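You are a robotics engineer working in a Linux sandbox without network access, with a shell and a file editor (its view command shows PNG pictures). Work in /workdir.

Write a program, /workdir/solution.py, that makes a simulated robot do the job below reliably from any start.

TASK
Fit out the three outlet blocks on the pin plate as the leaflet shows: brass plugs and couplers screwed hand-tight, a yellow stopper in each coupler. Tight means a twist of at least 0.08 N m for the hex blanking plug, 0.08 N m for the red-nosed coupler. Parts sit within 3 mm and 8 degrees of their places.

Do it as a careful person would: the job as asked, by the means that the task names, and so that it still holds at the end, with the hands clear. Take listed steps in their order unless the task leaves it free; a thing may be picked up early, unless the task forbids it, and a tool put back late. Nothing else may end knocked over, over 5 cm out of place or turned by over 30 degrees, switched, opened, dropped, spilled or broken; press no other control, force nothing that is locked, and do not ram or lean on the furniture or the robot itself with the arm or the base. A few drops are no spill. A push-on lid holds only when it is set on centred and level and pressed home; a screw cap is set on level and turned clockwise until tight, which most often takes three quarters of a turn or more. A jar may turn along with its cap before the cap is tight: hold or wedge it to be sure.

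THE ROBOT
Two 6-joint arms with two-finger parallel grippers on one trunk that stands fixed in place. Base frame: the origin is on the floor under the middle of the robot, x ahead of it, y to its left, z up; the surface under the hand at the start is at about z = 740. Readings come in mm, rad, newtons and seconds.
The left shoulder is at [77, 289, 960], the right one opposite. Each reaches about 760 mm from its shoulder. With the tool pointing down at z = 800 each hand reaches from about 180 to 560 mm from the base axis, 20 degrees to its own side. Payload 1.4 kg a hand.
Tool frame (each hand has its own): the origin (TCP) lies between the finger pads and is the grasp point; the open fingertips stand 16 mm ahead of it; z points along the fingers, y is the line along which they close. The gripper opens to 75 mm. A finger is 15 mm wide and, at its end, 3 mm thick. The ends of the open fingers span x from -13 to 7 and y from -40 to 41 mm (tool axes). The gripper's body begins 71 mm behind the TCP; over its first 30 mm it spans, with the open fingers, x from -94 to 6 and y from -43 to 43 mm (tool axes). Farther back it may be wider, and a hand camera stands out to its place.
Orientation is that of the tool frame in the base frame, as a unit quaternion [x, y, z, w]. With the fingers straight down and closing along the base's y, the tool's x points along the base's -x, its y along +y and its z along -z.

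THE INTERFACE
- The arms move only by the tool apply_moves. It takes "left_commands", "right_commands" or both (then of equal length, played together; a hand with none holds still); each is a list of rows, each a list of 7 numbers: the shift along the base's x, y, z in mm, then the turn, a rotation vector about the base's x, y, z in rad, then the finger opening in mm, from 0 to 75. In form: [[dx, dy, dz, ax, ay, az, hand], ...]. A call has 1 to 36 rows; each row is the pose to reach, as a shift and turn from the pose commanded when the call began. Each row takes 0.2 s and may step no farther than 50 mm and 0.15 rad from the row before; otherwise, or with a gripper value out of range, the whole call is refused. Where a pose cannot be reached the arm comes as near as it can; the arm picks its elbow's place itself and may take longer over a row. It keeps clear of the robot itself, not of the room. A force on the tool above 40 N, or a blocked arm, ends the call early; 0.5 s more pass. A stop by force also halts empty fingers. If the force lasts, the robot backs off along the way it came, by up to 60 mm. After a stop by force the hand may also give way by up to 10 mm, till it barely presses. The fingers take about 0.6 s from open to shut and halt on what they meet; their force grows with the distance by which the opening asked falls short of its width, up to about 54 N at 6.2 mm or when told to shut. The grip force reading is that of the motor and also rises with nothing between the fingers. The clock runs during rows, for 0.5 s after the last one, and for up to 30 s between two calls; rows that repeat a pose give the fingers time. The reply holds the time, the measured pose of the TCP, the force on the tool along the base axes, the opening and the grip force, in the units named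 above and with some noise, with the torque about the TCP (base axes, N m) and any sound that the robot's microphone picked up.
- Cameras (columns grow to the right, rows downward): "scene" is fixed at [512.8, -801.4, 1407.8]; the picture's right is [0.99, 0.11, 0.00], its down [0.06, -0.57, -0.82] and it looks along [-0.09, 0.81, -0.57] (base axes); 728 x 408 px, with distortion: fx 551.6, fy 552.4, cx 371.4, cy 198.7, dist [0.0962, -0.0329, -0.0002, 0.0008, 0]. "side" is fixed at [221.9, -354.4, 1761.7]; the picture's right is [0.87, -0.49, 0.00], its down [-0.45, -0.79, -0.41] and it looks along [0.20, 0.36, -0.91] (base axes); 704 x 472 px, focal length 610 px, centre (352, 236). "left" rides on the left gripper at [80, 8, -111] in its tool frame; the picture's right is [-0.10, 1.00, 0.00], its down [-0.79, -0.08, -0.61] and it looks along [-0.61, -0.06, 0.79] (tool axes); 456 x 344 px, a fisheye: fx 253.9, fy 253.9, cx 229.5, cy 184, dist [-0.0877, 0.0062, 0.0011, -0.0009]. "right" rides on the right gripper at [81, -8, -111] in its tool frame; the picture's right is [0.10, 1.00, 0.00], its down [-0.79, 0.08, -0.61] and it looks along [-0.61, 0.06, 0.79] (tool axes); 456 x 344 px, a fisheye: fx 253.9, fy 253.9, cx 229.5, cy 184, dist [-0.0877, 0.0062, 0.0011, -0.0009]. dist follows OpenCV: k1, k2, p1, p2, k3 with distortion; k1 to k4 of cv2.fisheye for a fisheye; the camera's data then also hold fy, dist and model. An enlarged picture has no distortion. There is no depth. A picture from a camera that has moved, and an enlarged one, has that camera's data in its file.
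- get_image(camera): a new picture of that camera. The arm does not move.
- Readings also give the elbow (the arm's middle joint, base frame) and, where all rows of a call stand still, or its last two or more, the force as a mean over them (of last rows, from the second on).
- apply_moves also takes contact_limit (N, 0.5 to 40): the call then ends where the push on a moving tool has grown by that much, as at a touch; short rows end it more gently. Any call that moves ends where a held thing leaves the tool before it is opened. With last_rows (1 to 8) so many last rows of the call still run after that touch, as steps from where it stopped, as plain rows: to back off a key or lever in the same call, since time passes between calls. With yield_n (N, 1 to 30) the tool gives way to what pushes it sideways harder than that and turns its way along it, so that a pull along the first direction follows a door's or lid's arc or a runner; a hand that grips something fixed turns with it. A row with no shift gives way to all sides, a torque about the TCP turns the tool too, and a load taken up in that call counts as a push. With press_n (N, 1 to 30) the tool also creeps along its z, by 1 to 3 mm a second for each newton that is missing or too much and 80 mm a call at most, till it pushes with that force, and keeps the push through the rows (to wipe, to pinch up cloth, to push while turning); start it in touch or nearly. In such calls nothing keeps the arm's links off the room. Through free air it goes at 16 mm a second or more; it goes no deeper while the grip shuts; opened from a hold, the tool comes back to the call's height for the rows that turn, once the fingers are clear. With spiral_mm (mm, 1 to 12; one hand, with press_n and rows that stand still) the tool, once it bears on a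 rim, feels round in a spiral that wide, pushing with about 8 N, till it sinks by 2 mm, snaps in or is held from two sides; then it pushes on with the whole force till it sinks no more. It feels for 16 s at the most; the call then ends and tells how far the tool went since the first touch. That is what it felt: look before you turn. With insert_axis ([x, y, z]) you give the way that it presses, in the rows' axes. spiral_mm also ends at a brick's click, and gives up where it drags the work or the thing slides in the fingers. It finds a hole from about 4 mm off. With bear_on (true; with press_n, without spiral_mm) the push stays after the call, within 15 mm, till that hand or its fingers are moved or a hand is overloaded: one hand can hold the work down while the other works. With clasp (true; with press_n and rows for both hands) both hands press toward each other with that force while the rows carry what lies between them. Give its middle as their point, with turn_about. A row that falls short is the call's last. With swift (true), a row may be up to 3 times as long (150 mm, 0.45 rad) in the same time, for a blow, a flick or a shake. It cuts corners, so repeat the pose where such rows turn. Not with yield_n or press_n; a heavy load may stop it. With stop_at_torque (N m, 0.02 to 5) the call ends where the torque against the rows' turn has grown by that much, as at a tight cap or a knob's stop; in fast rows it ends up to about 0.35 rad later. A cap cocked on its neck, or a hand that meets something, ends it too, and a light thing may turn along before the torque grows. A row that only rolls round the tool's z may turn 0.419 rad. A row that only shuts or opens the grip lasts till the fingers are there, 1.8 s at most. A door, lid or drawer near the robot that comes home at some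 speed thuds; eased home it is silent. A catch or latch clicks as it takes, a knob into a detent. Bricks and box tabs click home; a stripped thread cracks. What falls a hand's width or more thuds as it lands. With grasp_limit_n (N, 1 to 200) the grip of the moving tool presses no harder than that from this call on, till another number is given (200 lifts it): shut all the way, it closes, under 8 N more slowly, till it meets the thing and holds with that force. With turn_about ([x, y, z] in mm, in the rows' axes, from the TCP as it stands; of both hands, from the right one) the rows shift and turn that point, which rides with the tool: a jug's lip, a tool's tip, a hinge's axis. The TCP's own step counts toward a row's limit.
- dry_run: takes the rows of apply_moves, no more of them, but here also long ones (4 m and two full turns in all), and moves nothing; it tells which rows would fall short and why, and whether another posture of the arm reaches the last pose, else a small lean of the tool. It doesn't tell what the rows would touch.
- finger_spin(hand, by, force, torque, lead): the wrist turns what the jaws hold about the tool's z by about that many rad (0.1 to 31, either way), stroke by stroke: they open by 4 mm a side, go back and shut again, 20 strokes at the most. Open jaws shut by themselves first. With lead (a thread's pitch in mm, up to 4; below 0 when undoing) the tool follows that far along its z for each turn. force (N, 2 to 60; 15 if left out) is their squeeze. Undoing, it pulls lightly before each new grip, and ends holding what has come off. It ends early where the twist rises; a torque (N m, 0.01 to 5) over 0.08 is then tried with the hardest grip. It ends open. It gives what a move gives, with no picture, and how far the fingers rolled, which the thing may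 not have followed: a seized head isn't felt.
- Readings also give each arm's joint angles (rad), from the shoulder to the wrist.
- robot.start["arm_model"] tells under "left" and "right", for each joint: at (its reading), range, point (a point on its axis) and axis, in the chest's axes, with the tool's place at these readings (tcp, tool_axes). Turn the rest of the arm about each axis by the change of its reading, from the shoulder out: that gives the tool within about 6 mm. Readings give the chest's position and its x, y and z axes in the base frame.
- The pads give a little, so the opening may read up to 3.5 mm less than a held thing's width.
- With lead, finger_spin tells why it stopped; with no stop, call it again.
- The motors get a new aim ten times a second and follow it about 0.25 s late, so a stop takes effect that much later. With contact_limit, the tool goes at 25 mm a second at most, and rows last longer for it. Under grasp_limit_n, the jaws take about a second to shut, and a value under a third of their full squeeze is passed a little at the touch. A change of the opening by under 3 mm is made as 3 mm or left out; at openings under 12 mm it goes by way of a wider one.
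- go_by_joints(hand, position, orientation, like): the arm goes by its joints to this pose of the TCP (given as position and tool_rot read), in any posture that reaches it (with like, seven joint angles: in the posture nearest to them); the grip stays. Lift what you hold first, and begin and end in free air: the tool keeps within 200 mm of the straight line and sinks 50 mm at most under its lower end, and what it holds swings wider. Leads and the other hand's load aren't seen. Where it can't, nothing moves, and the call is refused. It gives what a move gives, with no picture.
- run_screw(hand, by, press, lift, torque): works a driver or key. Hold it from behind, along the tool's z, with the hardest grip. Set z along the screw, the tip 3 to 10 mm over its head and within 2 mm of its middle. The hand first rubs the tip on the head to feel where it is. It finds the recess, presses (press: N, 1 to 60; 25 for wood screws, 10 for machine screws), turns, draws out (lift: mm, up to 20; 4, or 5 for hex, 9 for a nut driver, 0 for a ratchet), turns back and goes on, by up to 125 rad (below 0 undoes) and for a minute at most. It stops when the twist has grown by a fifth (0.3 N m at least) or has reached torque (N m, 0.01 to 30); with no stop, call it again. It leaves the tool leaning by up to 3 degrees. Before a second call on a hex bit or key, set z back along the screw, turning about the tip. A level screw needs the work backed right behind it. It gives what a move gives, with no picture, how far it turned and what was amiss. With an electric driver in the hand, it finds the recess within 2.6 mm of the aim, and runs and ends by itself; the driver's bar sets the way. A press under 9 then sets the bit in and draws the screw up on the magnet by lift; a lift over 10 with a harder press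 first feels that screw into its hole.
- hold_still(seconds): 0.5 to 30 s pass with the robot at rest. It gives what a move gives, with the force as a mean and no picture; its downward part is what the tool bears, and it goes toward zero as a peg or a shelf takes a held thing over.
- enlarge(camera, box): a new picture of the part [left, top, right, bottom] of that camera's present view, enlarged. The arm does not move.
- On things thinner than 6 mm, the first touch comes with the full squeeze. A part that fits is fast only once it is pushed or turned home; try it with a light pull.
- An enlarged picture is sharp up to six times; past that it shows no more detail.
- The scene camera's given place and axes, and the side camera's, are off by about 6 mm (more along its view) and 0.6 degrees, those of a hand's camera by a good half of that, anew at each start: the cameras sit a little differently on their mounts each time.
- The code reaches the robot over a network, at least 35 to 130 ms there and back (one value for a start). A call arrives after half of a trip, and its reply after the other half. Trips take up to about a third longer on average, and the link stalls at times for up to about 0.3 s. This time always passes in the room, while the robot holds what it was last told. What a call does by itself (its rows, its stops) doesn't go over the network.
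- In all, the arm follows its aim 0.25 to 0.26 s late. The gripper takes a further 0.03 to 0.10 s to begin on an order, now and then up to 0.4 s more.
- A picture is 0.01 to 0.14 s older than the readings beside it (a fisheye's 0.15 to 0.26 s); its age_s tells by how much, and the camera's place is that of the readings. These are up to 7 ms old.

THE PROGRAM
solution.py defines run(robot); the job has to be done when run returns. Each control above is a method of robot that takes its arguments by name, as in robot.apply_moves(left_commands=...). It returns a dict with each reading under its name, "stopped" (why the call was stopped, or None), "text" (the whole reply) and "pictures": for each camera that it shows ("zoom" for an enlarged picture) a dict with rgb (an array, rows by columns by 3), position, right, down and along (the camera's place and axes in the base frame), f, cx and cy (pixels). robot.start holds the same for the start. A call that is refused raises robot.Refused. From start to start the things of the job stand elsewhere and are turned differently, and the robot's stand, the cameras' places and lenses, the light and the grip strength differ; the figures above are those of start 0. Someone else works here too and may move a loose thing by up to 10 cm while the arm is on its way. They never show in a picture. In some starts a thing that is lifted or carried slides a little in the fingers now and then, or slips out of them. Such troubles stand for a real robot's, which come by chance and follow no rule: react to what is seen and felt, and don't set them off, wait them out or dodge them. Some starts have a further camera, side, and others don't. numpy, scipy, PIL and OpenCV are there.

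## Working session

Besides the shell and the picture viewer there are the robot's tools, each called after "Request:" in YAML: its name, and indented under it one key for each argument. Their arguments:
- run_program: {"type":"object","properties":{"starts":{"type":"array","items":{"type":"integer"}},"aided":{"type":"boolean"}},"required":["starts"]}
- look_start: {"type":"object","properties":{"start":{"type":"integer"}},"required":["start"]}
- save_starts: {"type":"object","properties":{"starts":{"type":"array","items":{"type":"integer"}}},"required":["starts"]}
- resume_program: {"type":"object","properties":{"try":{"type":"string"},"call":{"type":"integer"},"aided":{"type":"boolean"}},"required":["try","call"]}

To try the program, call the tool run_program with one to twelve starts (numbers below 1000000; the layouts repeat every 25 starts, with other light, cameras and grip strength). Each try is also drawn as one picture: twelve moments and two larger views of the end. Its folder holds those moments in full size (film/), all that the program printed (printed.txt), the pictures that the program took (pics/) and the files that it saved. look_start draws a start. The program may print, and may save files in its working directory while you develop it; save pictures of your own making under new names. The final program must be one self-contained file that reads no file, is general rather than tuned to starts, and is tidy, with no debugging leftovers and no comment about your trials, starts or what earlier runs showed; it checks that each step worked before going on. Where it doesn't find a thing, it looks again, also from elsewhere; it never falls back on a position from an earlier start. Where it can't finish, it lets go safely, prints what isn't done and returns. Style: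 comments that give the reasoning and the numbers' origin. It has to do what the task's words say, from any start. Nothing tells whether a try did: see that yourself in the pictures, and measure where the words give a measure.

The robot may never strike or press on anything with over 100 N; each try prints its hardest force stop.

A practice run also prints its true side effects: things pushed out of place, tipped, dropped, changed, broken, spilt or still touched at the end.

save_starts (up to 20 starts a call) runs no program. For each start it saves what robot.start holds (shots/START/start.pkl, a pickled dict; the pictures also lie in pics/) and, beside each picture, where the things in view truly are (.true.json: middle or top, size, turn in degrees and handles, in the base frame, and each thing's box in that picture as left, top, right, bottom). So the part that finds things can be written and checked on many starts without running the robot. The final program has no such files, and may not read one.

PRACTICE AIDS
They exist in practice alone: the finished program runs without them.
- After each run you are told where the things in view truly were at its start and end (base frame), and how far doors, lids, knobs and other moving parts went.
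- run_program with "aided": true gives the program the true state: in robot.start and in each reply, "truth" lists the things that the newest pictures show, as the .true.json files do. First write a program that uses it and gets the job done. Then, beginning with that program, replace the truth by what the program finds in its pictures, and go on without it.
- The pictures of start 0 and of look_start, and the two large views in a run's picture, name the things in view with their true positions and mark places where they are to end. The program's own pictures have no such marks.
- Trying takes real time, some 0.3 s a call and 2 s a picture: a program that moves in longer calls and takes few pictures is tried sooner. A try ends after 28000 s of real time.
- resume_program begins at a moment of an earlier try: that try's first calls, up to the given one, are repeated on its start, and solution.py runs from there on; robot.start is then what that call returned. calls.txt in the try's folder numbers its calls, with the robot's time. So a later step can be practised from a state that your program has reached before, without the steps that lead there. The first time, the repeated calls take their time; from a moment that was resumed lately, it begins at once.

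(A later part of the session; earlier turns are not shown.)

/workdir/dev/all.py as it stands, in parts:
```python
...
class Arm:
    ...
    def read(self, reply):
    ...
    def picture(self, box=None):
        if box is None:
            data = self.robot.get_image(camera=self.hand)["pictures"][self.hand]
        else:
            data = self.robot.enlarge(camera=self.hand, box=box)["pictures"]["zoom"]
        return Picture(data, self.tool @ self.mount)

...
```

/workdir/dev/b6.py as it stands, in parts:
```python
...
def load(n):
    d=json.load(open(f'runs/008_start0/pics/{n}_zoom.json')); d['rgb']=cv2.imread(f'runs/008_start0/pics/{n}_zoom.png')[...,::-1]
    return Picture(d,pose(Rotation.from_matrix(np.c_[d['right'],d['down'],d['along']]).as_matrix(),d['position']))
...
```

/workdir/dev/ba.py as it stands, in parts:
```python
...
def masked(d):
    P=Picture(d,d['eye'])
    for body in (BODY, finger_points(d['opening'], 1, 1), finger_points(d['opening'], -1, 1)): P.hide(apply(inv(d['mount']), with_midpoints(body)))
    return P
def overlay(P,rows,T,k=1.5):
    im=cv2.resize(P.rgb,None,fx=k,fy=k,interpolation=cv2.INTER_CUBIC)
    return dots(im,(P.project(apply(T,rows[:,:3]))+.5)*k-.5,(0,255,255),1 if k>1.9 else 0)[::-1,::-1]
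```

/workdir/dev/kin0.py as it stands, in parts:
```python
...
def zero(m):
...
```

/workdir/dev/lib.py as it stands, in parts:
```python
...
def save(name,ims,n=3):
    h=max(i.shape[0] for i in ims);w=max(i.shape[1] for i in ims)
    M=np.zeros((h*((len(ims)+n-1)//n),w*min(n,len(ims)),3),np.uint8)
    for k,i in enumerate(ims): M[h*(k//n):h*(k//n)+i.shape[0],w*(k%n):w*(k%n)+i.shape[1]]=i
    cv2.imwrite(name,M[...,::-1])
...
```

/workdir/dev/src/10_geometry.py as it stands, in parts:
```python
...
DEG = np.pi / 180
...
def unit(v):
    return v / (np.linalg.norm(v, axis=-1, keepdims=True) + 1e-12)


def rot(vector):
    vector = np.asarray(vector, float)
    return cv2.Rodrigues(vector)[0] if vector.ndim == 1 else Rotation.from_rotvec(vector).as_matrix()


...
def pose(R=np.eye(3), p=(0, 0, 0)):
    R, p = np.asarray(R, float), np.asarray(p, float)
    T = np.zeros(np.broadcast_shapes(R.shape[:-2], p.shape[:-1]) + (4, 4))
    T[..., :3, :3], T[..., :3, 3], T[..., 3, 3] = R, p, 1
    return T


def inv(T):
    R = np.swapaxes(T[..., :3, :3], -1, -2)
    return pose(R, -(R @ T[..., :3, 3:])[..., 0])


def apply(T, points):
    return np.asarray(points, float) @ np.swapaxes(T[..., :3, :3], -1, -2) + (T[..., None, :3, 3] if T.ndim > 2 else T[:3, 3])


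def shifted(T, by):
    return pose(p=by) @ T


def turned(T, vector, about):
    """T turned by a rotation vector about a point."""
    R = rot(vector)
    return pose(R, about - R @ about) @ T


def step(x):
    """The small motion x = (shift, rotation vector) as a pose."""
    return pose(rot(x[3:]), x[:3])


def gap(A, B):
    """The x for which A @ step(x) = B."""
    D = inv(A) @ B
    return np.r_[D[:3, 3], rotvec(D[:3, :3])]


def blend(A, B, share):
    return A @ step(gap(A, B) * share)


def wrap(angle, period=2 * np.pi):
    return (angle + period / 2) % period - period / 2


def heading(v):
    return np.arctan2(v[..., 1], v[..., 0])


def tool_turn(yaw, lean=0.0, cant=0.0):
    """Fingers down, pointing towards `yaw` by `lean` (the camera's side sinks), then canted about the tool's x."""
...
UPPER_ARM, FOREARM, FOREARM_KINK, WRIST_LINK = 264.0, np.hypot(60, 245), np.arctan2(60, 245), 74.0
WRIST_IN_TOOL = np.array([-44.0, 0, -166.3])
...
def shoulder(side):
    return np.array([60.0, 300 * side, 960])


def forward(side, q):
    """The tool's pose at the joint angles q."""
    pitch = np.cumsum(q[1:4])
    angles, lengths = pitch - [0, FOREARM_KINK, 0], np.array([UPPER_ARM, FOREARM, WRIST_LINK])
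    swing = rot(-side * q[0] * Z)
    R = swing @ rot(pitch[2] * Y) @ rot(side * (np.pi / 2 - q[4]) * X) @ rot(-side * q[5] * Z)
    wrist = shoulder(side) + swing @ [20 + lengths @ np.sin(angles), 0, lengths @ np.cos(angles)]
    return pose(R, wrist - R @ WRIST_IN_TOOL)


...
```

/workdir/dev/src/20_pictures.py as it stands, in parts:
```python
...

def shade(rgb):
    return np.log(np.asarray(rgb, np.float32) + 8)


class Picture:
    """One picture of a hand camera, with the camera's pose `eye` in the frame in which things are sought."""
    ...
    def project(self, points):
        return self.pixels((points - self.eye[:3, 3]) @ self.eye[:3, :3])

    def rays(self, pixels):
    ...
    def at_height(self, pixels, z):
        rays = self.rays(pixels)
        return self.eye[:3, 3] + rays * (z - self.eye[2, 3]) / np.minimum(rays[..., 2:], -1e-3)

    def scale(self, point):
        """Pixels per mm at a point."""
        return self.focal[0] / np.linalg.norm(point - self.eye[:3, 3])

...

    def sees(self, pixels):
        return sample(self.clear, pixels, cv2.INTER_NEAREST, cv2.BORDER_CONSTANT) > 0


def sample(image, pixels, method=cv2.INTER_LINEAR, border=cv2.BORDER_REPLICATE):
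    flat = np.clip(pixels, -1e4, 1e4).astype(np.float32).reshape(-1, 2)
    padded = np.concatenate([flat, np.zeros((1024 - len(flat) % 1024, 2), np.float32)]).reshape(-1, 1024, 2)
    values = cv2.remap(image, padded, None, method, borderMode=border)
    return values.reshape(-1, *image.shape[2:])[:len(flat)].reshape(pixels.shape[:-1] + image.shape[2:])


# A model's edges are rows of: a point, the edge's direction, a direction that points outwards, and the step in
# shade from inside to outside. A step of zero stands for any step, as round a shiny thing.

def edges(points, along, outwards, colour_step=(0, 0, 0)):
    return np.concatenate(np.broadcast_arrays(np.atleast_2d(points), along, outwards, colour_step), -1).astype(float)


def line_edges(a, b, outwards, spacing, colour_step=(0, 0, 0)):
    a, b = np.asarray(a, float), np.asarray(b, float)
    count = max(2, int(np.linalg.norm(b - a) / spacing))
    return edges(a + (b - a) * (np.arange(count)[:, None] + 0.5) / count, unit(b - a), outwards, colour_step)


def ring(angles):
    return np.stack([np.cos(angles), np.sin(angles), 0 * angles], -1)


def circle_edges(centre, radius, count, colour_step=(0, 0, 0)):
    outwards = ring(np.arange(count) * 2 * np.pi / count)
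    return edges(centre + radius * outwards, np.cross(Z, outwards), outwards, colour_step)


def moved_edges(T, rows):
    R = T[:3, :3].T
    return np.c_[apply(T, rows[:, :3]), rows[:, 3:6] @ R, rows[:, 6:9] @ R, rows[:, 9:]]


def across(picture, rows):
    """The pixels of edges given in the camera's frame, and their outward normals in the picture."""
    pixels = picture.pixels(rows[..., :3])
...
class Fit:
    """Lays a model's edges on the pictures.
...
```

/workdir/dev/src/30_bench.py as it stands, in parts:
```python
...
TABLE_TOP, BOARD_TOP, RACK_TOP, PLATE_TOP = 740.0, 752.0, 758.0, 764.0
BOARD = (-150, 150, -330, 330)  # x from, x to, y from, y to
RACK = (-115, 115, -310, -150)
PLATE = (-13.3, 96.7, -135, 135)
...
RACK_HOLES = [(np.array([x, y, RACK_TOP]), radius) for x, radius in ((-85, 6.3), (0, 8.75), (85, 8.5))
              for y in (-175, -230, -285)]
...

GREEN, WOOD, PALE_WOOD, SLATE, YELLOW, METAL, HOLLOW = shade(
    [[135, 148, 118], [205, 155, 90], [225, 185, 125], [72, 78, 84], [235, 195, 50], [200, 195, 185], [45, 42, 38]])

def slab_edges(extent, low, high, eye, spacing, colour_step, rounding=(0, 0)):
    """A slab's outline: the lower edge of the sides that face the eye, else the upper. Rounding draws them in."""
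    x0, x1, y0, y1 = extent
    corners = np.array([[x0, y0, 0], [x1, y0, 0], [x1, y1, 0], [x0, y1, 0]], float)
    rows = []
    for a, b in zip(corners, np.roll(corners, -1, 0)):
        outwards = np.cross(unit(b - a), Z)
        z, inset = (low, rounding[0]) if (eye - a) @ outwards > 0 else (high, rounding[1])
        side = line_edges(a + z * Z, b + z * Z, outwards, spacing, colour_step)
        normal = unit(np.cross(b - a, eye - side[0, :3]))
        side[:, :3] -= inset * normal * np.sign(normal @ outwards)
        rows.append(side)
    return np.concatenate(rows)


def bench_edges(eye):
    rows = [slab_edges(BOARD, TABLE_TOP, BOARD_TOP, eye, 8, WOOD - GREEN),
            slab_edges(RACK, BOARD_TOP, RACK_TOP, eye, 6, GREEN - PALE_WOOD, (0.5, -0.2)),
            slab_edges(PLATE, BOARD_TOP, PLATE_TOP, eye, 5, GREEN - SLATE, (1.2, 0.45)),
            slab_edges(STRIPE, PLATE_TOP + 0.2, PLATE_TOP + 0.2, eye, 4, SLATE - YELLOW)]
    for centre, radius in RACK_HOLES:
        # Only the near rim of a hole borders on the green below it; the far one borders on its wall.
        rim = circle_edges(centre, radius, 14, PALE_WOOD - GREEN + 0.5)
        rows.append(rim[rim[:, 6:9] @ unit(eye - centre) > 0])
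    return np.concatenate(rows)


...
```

View /tmp/m.png

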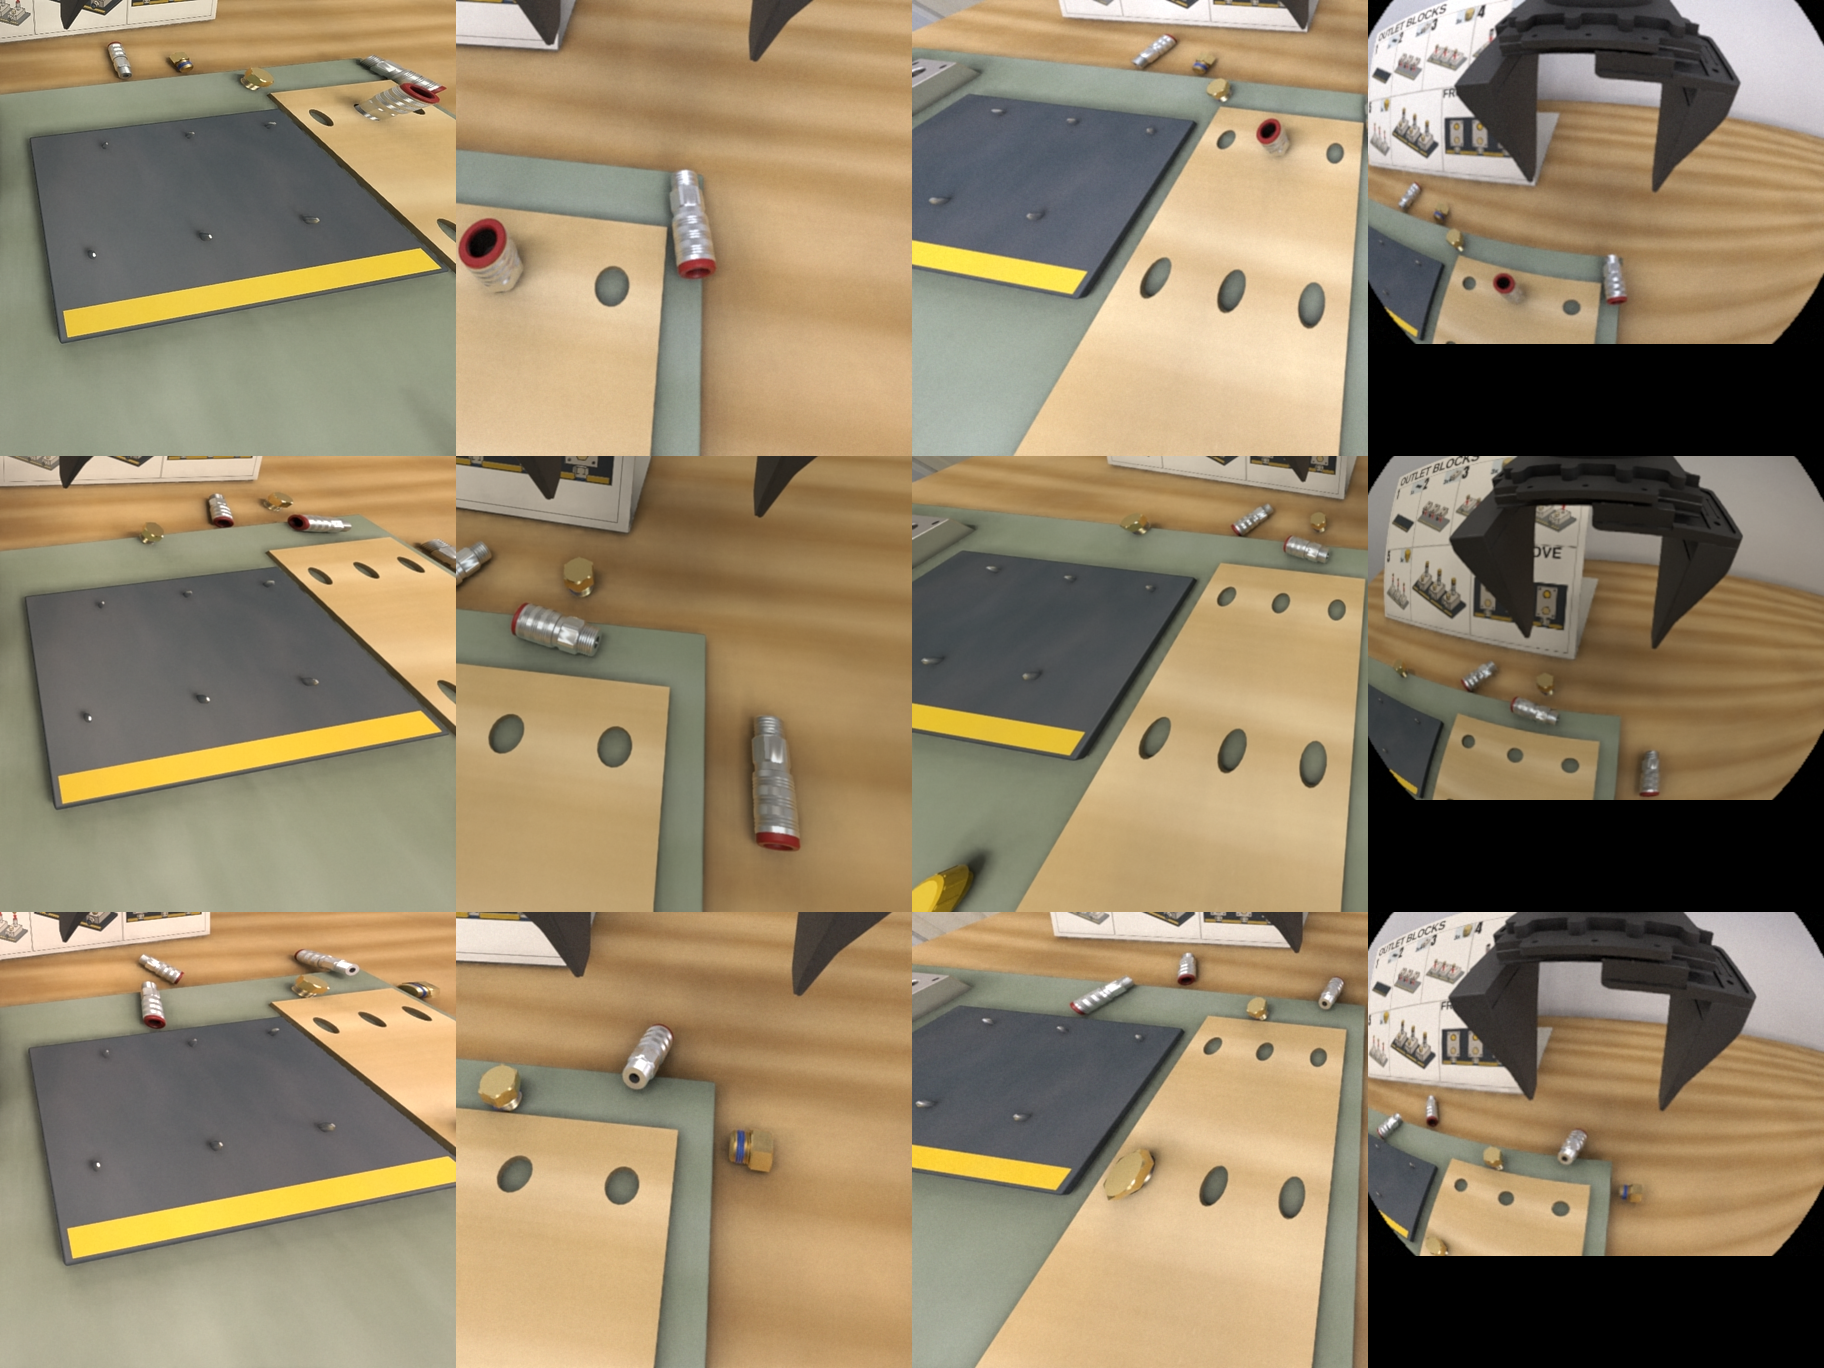

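```bash
cd /workdir; python3 - <<'E'
p='dev/src/10_geometry.py'; s=open(p).read()
s=s.replace('''def turned(T, vector, about):
    """T turned by a rotation vector about a point."""
    R = rot(vector)
    return pose(R, about - R @ about) @ T
''','''def turned(T, vector, about):
    """T turned by a rotation vector about a point."""
    R = rot(vector)
    return pose(R, about - R @ about) @ T


def placed(R, own, point):
    """The pose with the turn R that puts the body's point `own` on `point`."""
    return pose(R, point - R @ own)


def distance(a, b=0.0):
    return np.linalg.norm(a - b, axis=-1)


def ramp(value, low, high):
    return np.clip((value - low) / (high - low), 0, 1)


def lattice(*axes):
    return np.stack(np.meshgrid(*axes, indexing="ij"), -1).reshape(-1, len(axes)).astype(float)


def ring(angles):
    return np.stack([np.cos(angles), np.sin(angles), 0 * angles], -1)


def round_about(count):
    return np.arange(count) * 2 * np.pi / count
''')
s=s.replace('''    return cv2.Rodrigues(vector)[0] if vector.ndim == 1 else Rotation.from_rotvec(vector).as_matrix()''',
'''    if vector.ndim == 1:
        return cv2.Rodrigues(vector)[0]
    return Rotation.from_rotvec(vector.reshape(-1, 3)).as_matrix().reshape(vector.shape + (3,))''')
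s=s.replace('''    pitch = np.cumsum(q[1:4])
    angles, lengths = pitch - [0, FOREARM_KINK, 0], np.array([UPPER_ARM, FOREARM, WRIST_LINK])
    swing = rot(-side * q[0] * Z)
    R = swing @ rot(pitch[2] * Y) @ rot(side * (np.pi / 2 - q[4]) * X) @ rot(-side * q[5] * Z)
    wrist = shoulder(side) + swing @ [20 + lengths @ np.sin(angles), 0, lengths @ np.cos(angles)]
    return pose(R, wrist - R @ WRIST_IN_TOOL)
''','''    swing, sideways, roll = -side * q[..., :1], side * (np.pi / 2 - q[..., 4:5]), -side * q[..., 5:]
    angles, lengths = np.cumsum(q[..., 1:4], -1) - [0, FOREARM_KINK, 0], np.array([[UPPER_ARM], [FOREARM], [WRIST_LINK]])
    R = rot(swing * Z) @ rot(angles[..., 2:] * Y) @ rot(sideways * X) @ rot(roll * Z)
    wrist = shoulder(side) + ring(swing[..., 0]) * (20 + np.sin(angles) @ lengths) + Z * (np.cos(angles) @ lengths)
    return placed(R, WRIST_IN_TOOL, wrist)
''')
open(p,'w').write(s)

p='dev/src/20_pictures.py'; s=open(p).read()
s=s.replace('''def ring(angles):
    return np.stack([np.cos(angles), np.sin(angles), 0 * angles], -1)


''','').replace("ring(np.arange(count) * 2 * np.pi / count)","ring(round_about(count))")
s=s.replace('''    def sees(self, pixels):
        return sample(self.clear, pixels, cv2.INTER_NEAREST, cv2.BORDER_CONSTANT) > 0
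''','''    def sees(self, pixels):
        return sample(self.clear, pixels, cv2.INTER_NEAREST, cv2.BORDER_CONSTANT) > 0

    def facing(self, point, radius, scale):
        """The surroundings of a point, redrawn at `scale` pixels per mm as if the camera looked straight at it."""
        sight = apply(inv(self.eye), point)
        turn = rot(unit(np.cross(Z, sight)) * np.arccos(unit(sight)[2]))
        half, focal = int(radius * scale), scale * distance(sight)
        v, u = np.indices((2 * half + 1, 2 * half + 1)) - half
        pixels = self.pixels(np.stack([u, v, np.full(u.shape, focal)], -1) @ turn.T)
        blur = 0.4 * self.focal[0] / focal
        rgb = sample(cv2.GaussianBlur(self.rgb, (0, 0), blur) if blur > 0.5 else self.rgb, pixels)
        patch = Picture({"rgb": rgb, "f": focal, "cx": half + 0.5, "cy": half + 0.5}, self.eye @ pose(turn))
        patch.clear &= self.sees(pixels)
        return patch

    def tints(self):
        """How much each pixel looks like steel, brass, red, blue and yellow.

        Wood, the nearest background, has 0.2 to 0.4 more red than green and 0.35 to 0.6 more green than blue.
        """
        redder, yellower = (self.shades[..., i] - self.shades[..., i + 1] for i in (0, 1))
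        warmth = redder + yellower
        red = ramp(redder - 0.5 * np.maximum(yellower, 0), 0.3, 0.6)
        blue = ramp(-warmth, 0.25, 0.6)
        yellow = ramp(yellower - 2 * np.maximum(redder - 0.3, 0), 0.8, 1.2)
        return np.array([ramp(warmth, 0.65, 0.3) * (1 - blue), ramp(warmth, 0.25, 0.5) * (1 - red) * (1 - 0.7 * yellow),
                         red, blue, yellow])

    def streaks(self, slack):
        """How much an edge runs within `slack` pixels of each pixel, for each of the WAYS, less the mean over all ways:
        a jumble of edges then counts no more than none."""
        dx, dy = (cv2.Sobel(self.shades, cv2.CV_32F, *order, scale=1 / 8) for order in ((1, 0), (0, 1)))
        xx, xy, yy = (dx * dx).sum(2), (dx * dy).sum(2), (dy * dy).sum(2)
        strength = ramp(np.sqrt(xx + yy), 0.02, 0.10) * cv2.erode(self.clear, None)
        maps = []
        for c, s, _ in ring(round_about(WAYS) / 2).astype(np.float32):
            aligned = (c * c * xx + 2 * c * s * xy + s * s * yy) / (xx + yy + 1e-9)
            maps.append(cv2.GaussianBlur(cv2.dilate(strength * aligned ** 8, None, iterations=slack), (0, 0), 0.7))
        return np.array(maps) - np.mean(maps, 0)
''')
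s=s.replace('''def shade(rgb):''','''STEEL, BRASS, RED, BLUE, YELLOW = range(5)
WAYS = 12  # of edges, over half a turn


def shade(rgb):''',1)
open(p,'w').write(s)

p='dev/src/30_bench.py'; s=open(p).read()
s=s.replace("SLATE, YELLOW, METAL","SLATE, PAINT, METAL").replace("SLATE - YELLOW","SLATE - PAINT")
s=s.replace('''def slab_edges(''','''def within(points, extent, inset=0.0):
    x, y = points[..., 0], points[..., 1]
    return (extent[0] + inset < x) & (x < extent[1] - inset) & (extent[2] + inset < y) & (y < extent[3] - inset)


def ground(points, inset=0.0):
    """The bench's height under points. `inset` draws its steps back."""
    on_rack = within(points, RACK, inset)
    if on_rack.any():
        on_rack &= np.all([distance(points[..., :2], centre[:2]) > radius + inset for centre, radius in RACK_HOLES], 0)
    return np.select([within(points, PLATE, inset), on_rack, within(points, BOARD, inset)],
                     [PLATE_TOP, RACK_TOP, BOARD_TOP], TABLE_TOP)


def slab_edges(''',1)
open(p,'w').write(s)
E
cat > dev/src/35_shapes.py <<'E'


# ---------------------------------------------------------------- the kinds of things
# A thing's frame has its origin in the middle of the underside and z up as it is fitted. The sizes were measured in
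# enlarged pictures.

RED_STEP = np.array([-0.1, 1.0, 0.8])  # in shade, from the red plastic to wood, green, metal or the dark fingers


class Turned:
    """A turned part. Rows of `profile` hold a height, a radius and the tint from there on, from the bottom's middle
    to the top's; `flats` (height from, height to, width) mills a hexagon on it.

    `tint` is the colour that gives it away and `anchor` where that is; `pinch` is the height at which it is gripped.
    """

    def __init__(self, name, profile, tint, anchor, pinch, flats=(0, 0, 0)):
        self.name, self.tint, self.anchor, self.pinch, self.flats = name, tint, anchor * Z, pinch * Z, flats
        heights, radii, tints = np.array(profile, float).T
        self.length, self.radius = heights.max(), radii.max()
        self.width, self.centre = flats[2] or 2 * self.radius, self.length / 2 * Z
        self.size = np.hypot(self.length / 2, self.radius)
        self.section = np.zeros((int(10 * self.length) + 21, int(10 * self.radius) + 11), np.uint8)  # 0.1 mm a pixel
        cv2.fillPoly(self.section, [np.round(10 * np.c_[radii, heights + 1]).astype(np.int32)], 1)
        self.section = cv2.erode(self.section, np.ones((5, 5), np.uint8))

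        angles = round_about(48)
        mesh = np.minimum(radii[:, None], self.milled(heights[:, None], angles))[..., None] * ring(angles)
        mesh += heights[:, None, None] * Z
        around, up = np.roll(mesh, -1, 1) - mesh, np.diff(mesh, axis=0)
        normals = unit(np.cross(around[:-1] + around[1:], up))
        tints = np.broadcast_to(tints[:-1, None, None], normals.shape)
        # Every edge of the mesh: a point, its direction, and the normals, tints and inward ways of its two faces.
        rings = [mesh[1:-1] + around[1:-1] / 2, unit(around[1:-1]), normals[:-1], normals[1:],
                 tints[:-1], tints[1:], -unit(up[:-1]), unit(up[1:])]
        rows, marks = [np.concatenate(rings, -1).reshape(-1, 24)], []
        for i, span in enumerate(distance(up[:, 0])):
            count = int(span / 1.2) if heights[i] != heights[i + 1] else 0
            for share in (np.arange(count) + 0.5) / max(count, 1):
                rows.append(np.concatenate([mesh[i] + share * up[i], unit(up[i]), np.roll(normals[i], 1, 0), normals[i],
                                            tints[i], tints[i], -unit(np.roll(around[i], 1, 0)), unit(around[i])], -1))
            count = round(span / 3.5)
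            for share in (np.arange(count) + 0.5) / max(count, 1):
                marks.append(np.concatenate([mesh[i] + share * up[i], normals[i], tints[i, :, :1]], -1)[1::3])
        self.mesh = np.concatenate(rows).reshape(-1, 8, 3).transpose(1, 0, 2)
        self.skin = np.concatenate(marks)
        self.hull = np.concatenate([mesh[1:-1, ::4].reshape(-1, 3), self.skin[:, :3]])

    def milled(self, heights, angles):
        low, high, width = self.flats
        return np.where((low < heights) & (heights <= high), width / 2 / np.cos(wrap(angles, np.pi / 3)), np.inf)

    def hides(self, points, eye):
        ray = points[:, None] + unit(eye - points)[:, None] * np.geomspace(0.5, 30, 12)[:, None]
        radii, heights = distance(ray[..., :2]), ray[..., 2]
        solid = sample(self.section, 10 * np.stack([radii, heights + 1], -1), cv2.INTER_NEAREST, cv2.BORDER_CONSTANT)
        return ((solid > 0) & (radii < self.milled(heights, heading(ray)) - 0.2)).any(1)

    def outline(self, eye):
        points, along, normal_a, normal_b, tint_a, tint_b, into_a, into_b = self.mesh
        a, b = (normal_a * (eye - points)).sum(1) > 0, (normal_b * (eye - points)).sum(1) > 0
        red_a, red_b = tint_a[:, 0] == RED, tint_b[:, 0] == RED
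        # A bend shows as a change of light or of what is mirrored, but hardly on the dark red plastic.
        bend = ~red_a & ~red_b & ((normal_a * normal_b).sum(1) < 0.85)
        shown = np.flatnonzero((a != b) | (a & b & (bend | (tint_a[:, 0] != tint_b[:, 0]))))
        shown = shown[~self.hides(points[shown], eye)]
        from_a = (a & ~(b & red_b))[shown, None]
        return np.c_[points[shown], along[shown], -np.where(from_a, into_a[shown], into_b[shown]),
                     np.where(from_a, red_a[shown, None], red_b[shown, None]) * RED_STEP]

    def marks(self, eye):
        """Points of the surface that show from `eye`, and their tints."""
        skin = self.skin[(self.skin[:, 3:6] * unit(eye - self.skin[:, :3])).sum(1) > 0.25]
        skin = skin[~self.hides(skin[:, :3], eye)]
        return skin[:, :3], skin[:, 6].astype(int)

    def postures(self, count):
        """The turns in which it can rest: upright, on its head, and lying in `count` directions."""
        standing = rot(np.arange(0, 60, 15 if self.flats[2] else 60)[:, None] * DEG * Z)
        return [*standing, *(standing @ rot(np.pi * X)), *(rot(round_about(count)[:, None] * Z) @ rot(np.pi / 2 * Y))]


PLUG = Turned("plug", [(0, 0, BRASS), (0, 7.5, BRASS), (1.0, 8.15, BRASS), (3.6, 8.15, BLUE), (7.2, 8.15, BRASS),
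                       (10, 8.15, BRASS), (10.01, 9.6, BRASS), (10.9, 11, BRASS), (20.8, 11, BRASS), (22, 9.3, BRASS),
                       (22, 0, BRASS)], BRASS, 12, 18, flats=(10, 22, 19))
COUPLER = Turned("coupler", [(0, 0, STEEL), (0, 7.2, STEEL), (0.8, 7.9, STEEL), (9.6, 7.9, STEEL), (9.6, 9, STEEL),
                             (21, 9, STEEL), (24.7, 8.5, STEEL), (24.7, 10, STEEL), (47.2, 10, RED), (47.21, 9.7, RED),
                             (49.2, 9.7, RED), (50, 8.9, RED), (50, 6.3, RED), (47.2, 6, STEEL), (30, 6, STEEL),
                             (30, 0, STEEL)], RED, 49, 35)
STOPPER = Turned("stopper", [(0, 0, YELLOW), (0, 4.9, YELLOW), (0.55, 5.5, YELLOW), (8, 5.5, YELLOW), (8, 9, YELLOW),
                             (18, 9, YELLOW), (19, 8, YELLOW), (19, 0, YELLOW)], YELLOW, 13, 16.5)


class Block:
    """An outlet block: its inlet points to -x."""

    HALF, HEIGHT = np.array([38.5, 25.64]), 26.0
    PORTS = np.array([[-20.1, 0, HEIGHT], [20.1, 0, HEIGHT]])
    HOLES = lattice([-31.75, 31.75], [-19.08, 19.08], [HEIGHT])
    name, tint, width, size = "block", BLUE, 2 * HALF[1], 56
    anchor, centre, pinch = np.array([-61.0, 0, 16]), np.array([-12.0, 0, 13]), np.array([-3.0, 0, 11])

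    def __init__(self):
        self.collar = ring(round_about(16)) @ rot(np.pi / 2 * Y).T
        self.hull = np.concatenate([lattice(np.linspace(-1, 1, 9), np.linspace(-1, 1, 7), [0, 1]) * [*self.HALF, self.HEIGHT],
                                    *(11 * self.collar + [x, 0, 13] for x in (-50, -62.5))])

    def outline(self, eye):
        """The chamfers mirror one thing or another, so only the holes' far sides and the far edges are used."""
        (x, y), top = self.HALF, self.HEIGHT
        rows = [circle_edges(hole, 2.5, 16, METAL - HOLLOW) for hole in self.HOLES]
        for port in self.PORTS:
            bore = circle_edges(port - 1.1 * Z, 7.77, 40, METAL - HOLLOW)
            rows.append(bore[bore[:, 6:9] @ unit(eye - port) < 0.6])
        box = slab_edges((-x, x, -y, y), top - 0.5, top - 0.5, eye, 2, np.zeros(3))
        rows.append(box[((eye - box[:, :3]) * box[:, 6:9]).sum(1) < -3])
        return np.concatenate(rows)

    def marks(self, eye):
        collar = 10 * self.collar[self.collar @ unit(eye - self.anchor) > 0.1] + [-61, 0, 13]
        top = lattice([-22, 0, 22], [-18, 18], [self.HEIGHT])
        return np.r_[collar, top], np.r_[[BLUE] * len(collar), [STEEL] * len(top)].astype(int)

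    def postures(self, count):
        return list(rot(round_about(count)[:, None] * Z))


BLOCK = Block()
KINDS = (BLOCK, PLUG, COUPLER, STOPPER)  # in the leaflet's order
E
cat > dev/src/37_finding.py <<'E'


# ---------------------------------------------------------------- finding things

COARSE, FINE = 1.5, 3.0  # pixels per mm at which things are sought and judged
TINT_WEIGHTS = np.array([0.10, 0.10, 0.15, 0.15, 0.15])


def template(patch, kind, T):
    """What a thing at T should show in a patch: for each point its cue (see `cues`), its pixel and its weight."""
    seen_from = inv(patch.eye) @ T
    eye = inv(seen_from)[:3, 3]
    pixels, normals = across(patch, moved_edges(seen_from, kind.outline(eye)))
    ways = np.round(heading(normals) * WAYS / np.pi).astype(int) % WAYS
    points, tints = kind.marks(eye)
    marks = patch.pixels(apply(seen_from, points))
    edge_weights, mark_weights = patch.sees(pixels), patch.sees(marks)
    edge_weights = edge_weights / max(edge_weights.sum(), 0.6 * len(pixels))
    mark_weights = mark_weights * (TINT_WEIGHTS / np.maximum(np.bincount(tints, mark_weights, 5), 5))[tints]
    return np.r_[ways, WAYS + tints], np.r_[pixels, marks], np.r_[edge_weights, mark_weights].astype(np.float32)


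def cues(patch, slack):
    """Maps of edges and tints. A tint that is missing counts against a thing."""
    tints = [cv2.GaussianBlur(cv2.dilate(tint, None, iterations=slack), (0, 0), 0.7) for tint in patch.tints()]
    return np.concatenate([patch.streaks(slack), 2 * np.array(tints) - 1 - (np.arange(5) <= BRASS)[:, None, None]], dtype=np.float32)


def slide(picture, kind, guesses, reach):
    """Slides the template of each guessed pose over the picture by up to `reach` mm. Gives (score, pose), best first."""
    centres = np.array([apply(T, kind.centre) for T in guesses])
    patch = picture.facing(centres.mean(0), distance(centres, centres.mean(0)).max() + kind.size + reach + 4, COARSE)
    steps = int(reach * COARSE)
    windows = np.lib.stride_tricks.sliding_window_view(cues(patch, 1), (2 * steps + 1,) * 2, (1, 2))
    results = []
    for T, centre in zip(guesses, centres):
        cue, pixels, weights = template(patch, kind, T)
        u, v = np.clip(np.round(pixels).astype(int) - steps, 0, windows.shape[1] - 1).T
        scores = np.tensordot(weights, windows[cue, v, u], 1)
        shift = np.array(np.unravel_index(scores.argmax(), scores.shape)[::-1]) - steps
        results.append((scores.max(), shifted(T, patch.eye[:3, :2] @ shift / patch.scale(centre))))
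    return sorted(results, key=lambda result: -result[0])


def likeness(picture, kind, T):
    """How well a thing at T explains the picture."""
    patch = picture.facing(apply(T, kind.centre), kind.size + 3, FINE)
    cue, pixels, weights = template(patch, kind, T)
    u, v = np.clip(np.round(pixels).astype(int), 0, patch.size - 1).T
    return float(weights @ cues(patch, 1)[cue, v, u])


def freedom(kind, T, shifts, turns):
    """The motions for `Fit` that shift a thing at T by these vectors and turn it by these about its centre."""
    shifts, turns = np.array(shifts) @ T[:3, :3], np.array(turns) @ T[:3, :3]
    return np.r_[np.c_[shifts, 0 * shifts], np.c_[np.cross(kind.centre, turns), turns]].T


def refine(picture, kind, T, shifts, turns, reach=2.5):
    """The pose near T that fits best; `reach` is in mm."""
    patch = picture.facing(apply(T, kind.centre), kind.size + reach + 6, 4)
    return Fit([patch], kind.outline, T, freedom(kind, T, shifts, turns), (round(4 * reach), 6, 4, 3, 3)).pose


def settle(kind, T, sight):
    """Moves a thing along the line of sight, which is where a picture leaves it in doubt, till it rests on the bench."""
    slides = np.arange(-24, 24, 0.4)
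    points = apply(T, kind.hull) + slides[:, None, None] * sight
    gaps = (points[..., 2] - ground(points, 3.5)).min(1)
    return shifted(T, slides[(gaps ** 2 + (slides / 4) ** 2).argmin()] * sight)


def downhill(kind, point):
    """The way down a step of the bench that a thing at this point may lie across, else zero."""
    ways = ring(round_about(16))
    heights = ground(point + 0.8 * kind.size * ways)
    return unit((heights.mean() - heights) @ ways) * (np.ptp(heights) > 4)


def identify(picture, kind, pixel, keep=4):
    """The best pose for a thing of this kind whose anchor shows near a pixel, and its likeness."""
    level = float(ground(picture.at_height(pixel, BOARD_TOP + 10)))
    spot = picture.at_height(pixel, level + 10)
    sight, down = picture.rays(pixel), downhill(kind, spot)
    turns = kind.postures(12 * round(kind.size / 8))
    if down.any() and kind.size > 20:  # the long ones may lean over the step, by up to 28 degrees
        turns += [rot(np.cross(Z, down) * tilt) @ R for R in turns[2 * (kind is COUPLER):] for tilt in (0.26, 0.47)]
    guesses = [placed(R, kind.anchor, picture.at_height(pixel, level - ((kind.hull - kind.anchor) @ R[2]).min())) for R in turns]
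    tilt, tried, results = 0.2 if down.any() and kind.size > 20 else 0.03, [], []
    for _, T in slide(picture, kind, guesses, 11):
        if len(tried) < keep and all(distance(T[:3, 2], other[:3, 2]) > 0.3 or (kind is BLOCK and distance(T[:3, 0], other[:3, 0]) > 0.3) for other in tried):
            tried.append(T)
            T = settle(kind, refine(picture, kind, T, [2 * X, 2 * Y, 2 * Z, 8 * sight], [tilt * X, tilt * Y, 0.2 * Z]), sight)
            T = refine(picture, kind, T, [X, Y, 0.5 * Z], [tilt * X / 4, tilt * Y / 4, 0.05 * Z], 1.5)
            results.append((likeness(picture, kind, T), T))
    return max(results, key=lambda result: result[0]), results
E
cat > dev/f1.py <<'E'
exec(open('/workdir/dev/lib.py').read()); exec(open('dev/ba.py').read())
import time
KEY={'twin':BLOCK,'hex ':PLUG,'red-':COUPLER,'yell':STOPPER}
kind=KEY[sys.argv[1].ljust(4)]; ims=[]
for f in sorted(glob.glob('runs/022_*/survey.pkl')):
    D=pickle.load(open(f,'rb'))
    for d in D['pics']:
        if d['tag']=='thing' and KEY.get(d['thing']['name'][:4]) is kind:
            P=masked(d); px=P.project(d['at'])
            if not P.sees(px): continue
            if kind.tint!=BRASS:
                t=cv2.GaussianBlur(P.tints()[kind.tint]*P.clear,(0,0),4*P.scale(d['at'])); v,u=np.indices(t.shape); t[np.hypot(u-px[0],v-px[1])>1.2*kind.size*P.scale(d['at'])]=0
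                px=np.array(np.unravel_index(t.argmax(),t.shape)[::-1],float)
            t0=time.time(); (s,T),res=identify(P,kind,px)
            print(len(ims),f[14:16],'%.2f'%s,apply(T,kind.centre)-d['at'],'tilt %.0f/%d'%(np.degrees(np.arccos(T[2,2])),d['thing']['tilt']),np.array([r[0] for r in res]),'%.1fs'%(time.time()-t0))
            Q=P.facing(apply(T,kind.centre),kind.size+4,110/(kind.size+4))
            ims.append(overlay(Q,kind.outline(apply(inv(T),P.eye[:3,3])),T,1))
save('/tmp/m.png',ims,7)
E
python3 dev/f1.py hex
```

```text
0 25 0.18 [-0.04 -3.7   0.74] tilt 1/0 [ 0.18 -0.02 -0.06 -0.06] 0.1s
1 25 0.31 [ 0.18 -0.66  0.21] tilt 1/0 [ 0.31 -0.03  0.04  0.01] 0.2s
2 25 0.25 [-0.44  0.76  1.46] tilt 1/0 [ 0.25  0.02 -0.03 -0.08] 0.1s
3 27 0.25 [-2.75 -2.38  0.35] tilt 0/0 [ 0.25 -0.02 -0.05 -0.08] 0.1s
4 27 0.49 [0.61 0.42 0.7 ] tilt 87/90 [0.49 0.26 0.21 0.24] 0.1s
5 27 0.19 [ 0.47  0.65 -0.16] tilt 1/0 [ 0.19 -0.08 -0.06 -0.03] 0.1s
6 30 0.23 [0.2  4.94 1.47] tilt 0/0 [ 0.23 -0.   -0.02  0.02] 0.1s
7 30 0.29 [0.07 0.8  0.14] tilt 2/0 [ 0.29 -0.01 -0.03 -0.03] 0.2s
8 30 0.58 [ 1.59 -0.99  0.54] tilt 84/90 [0.58 0.41 0.23 0.4 ] 0.2s
9 32 0.56 [0.53 0.09 0.84] tilt 179/180 [0.56 0.41 0.1  0.04] 0.1s
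10 32 0.19 [0.15 0.01 0.98] tilt 0/0 [ 0.19 -0.04 -0.09 -0.12] 0.1s
11 32 0.09 [-0.1  -0.28  0.25] tilt 3/0 [ 0.09 -0.03 -0.1  -0.11] 0.1s
12 38 0.21 [ 0.11 -2.79  0.13] tilt 1/0 [ 0.21  0.    0.   -0.07] 0.1s
13 38 0.51 [-4.96 -0.36  1.23] tilt 173/180 [ 0.51  0.25 -0.09  0.05] 0.1s
14 38 0.24 [0.82 0.3  0.09] tilt 0/0 [ 0.24  0.03 -0.03 -0.04] 0.1s
15 41 -0.28 [11.12 -3.05  1.04] tilt 91/90 [-0.28 -0.3  -0.29 -0.3 ] 0.1s
16 41 0.33 [ 0.6  -0.34 -0.15] tilt 2/0 [ 0.33  0.13 -0.05 -0.06] 0.2s
17 41 0.30 [0.56 0.88 1.27] tilt 0/0 [ 0.3   0.04 -0.05 -0.06] 0.1s
18 42 0.31 [-1.35  1.43 -0.13] tilt 0/0 [ 0.31 -0.02 -0.06 -0.08] 0.1s
19 42 0.16 [0.64 0.19 0.93] tilt 0/0 [ 0.16 -0.02 -0.03 -0.04] 0.2s
20 42 0.13 [1.01 1.35 0.14] tilt 1/0 [ 0.13 -0.08 -0.06 -0.1 ] 0.1s
21 43 0.26 [0.3  0.79 0.49] tilt 3/0 [ 0.26 -0.04 -0.01 -0.06] 0.2s
22 43 0.45 [-0.43 -0.47  0.86] tilt 89/90 [0.45 0.36 0.08 0.08] 0.1s
23 43 0.28 [ 0.1   0.53 -0.52] tilt 1/0 [ 0.28  0.02 -0.03 -0.08] 0.2s
24 47 0.17 [-0.15 -0.22  0.23] tilt 1/0 [ 0.17 -0.08 -0.04 -0.06] 0.2s
25 47 0.43 [0.89 0.28 0.99] tilt 179/180 [ 0.43  0.3   0.04 -0.  ] 0.1s
26 47 0.27 [0.64 0.3  1.  ] tilt 1/0 [ 0.27 -0.   -0.03 -0.08] 0.1s
```

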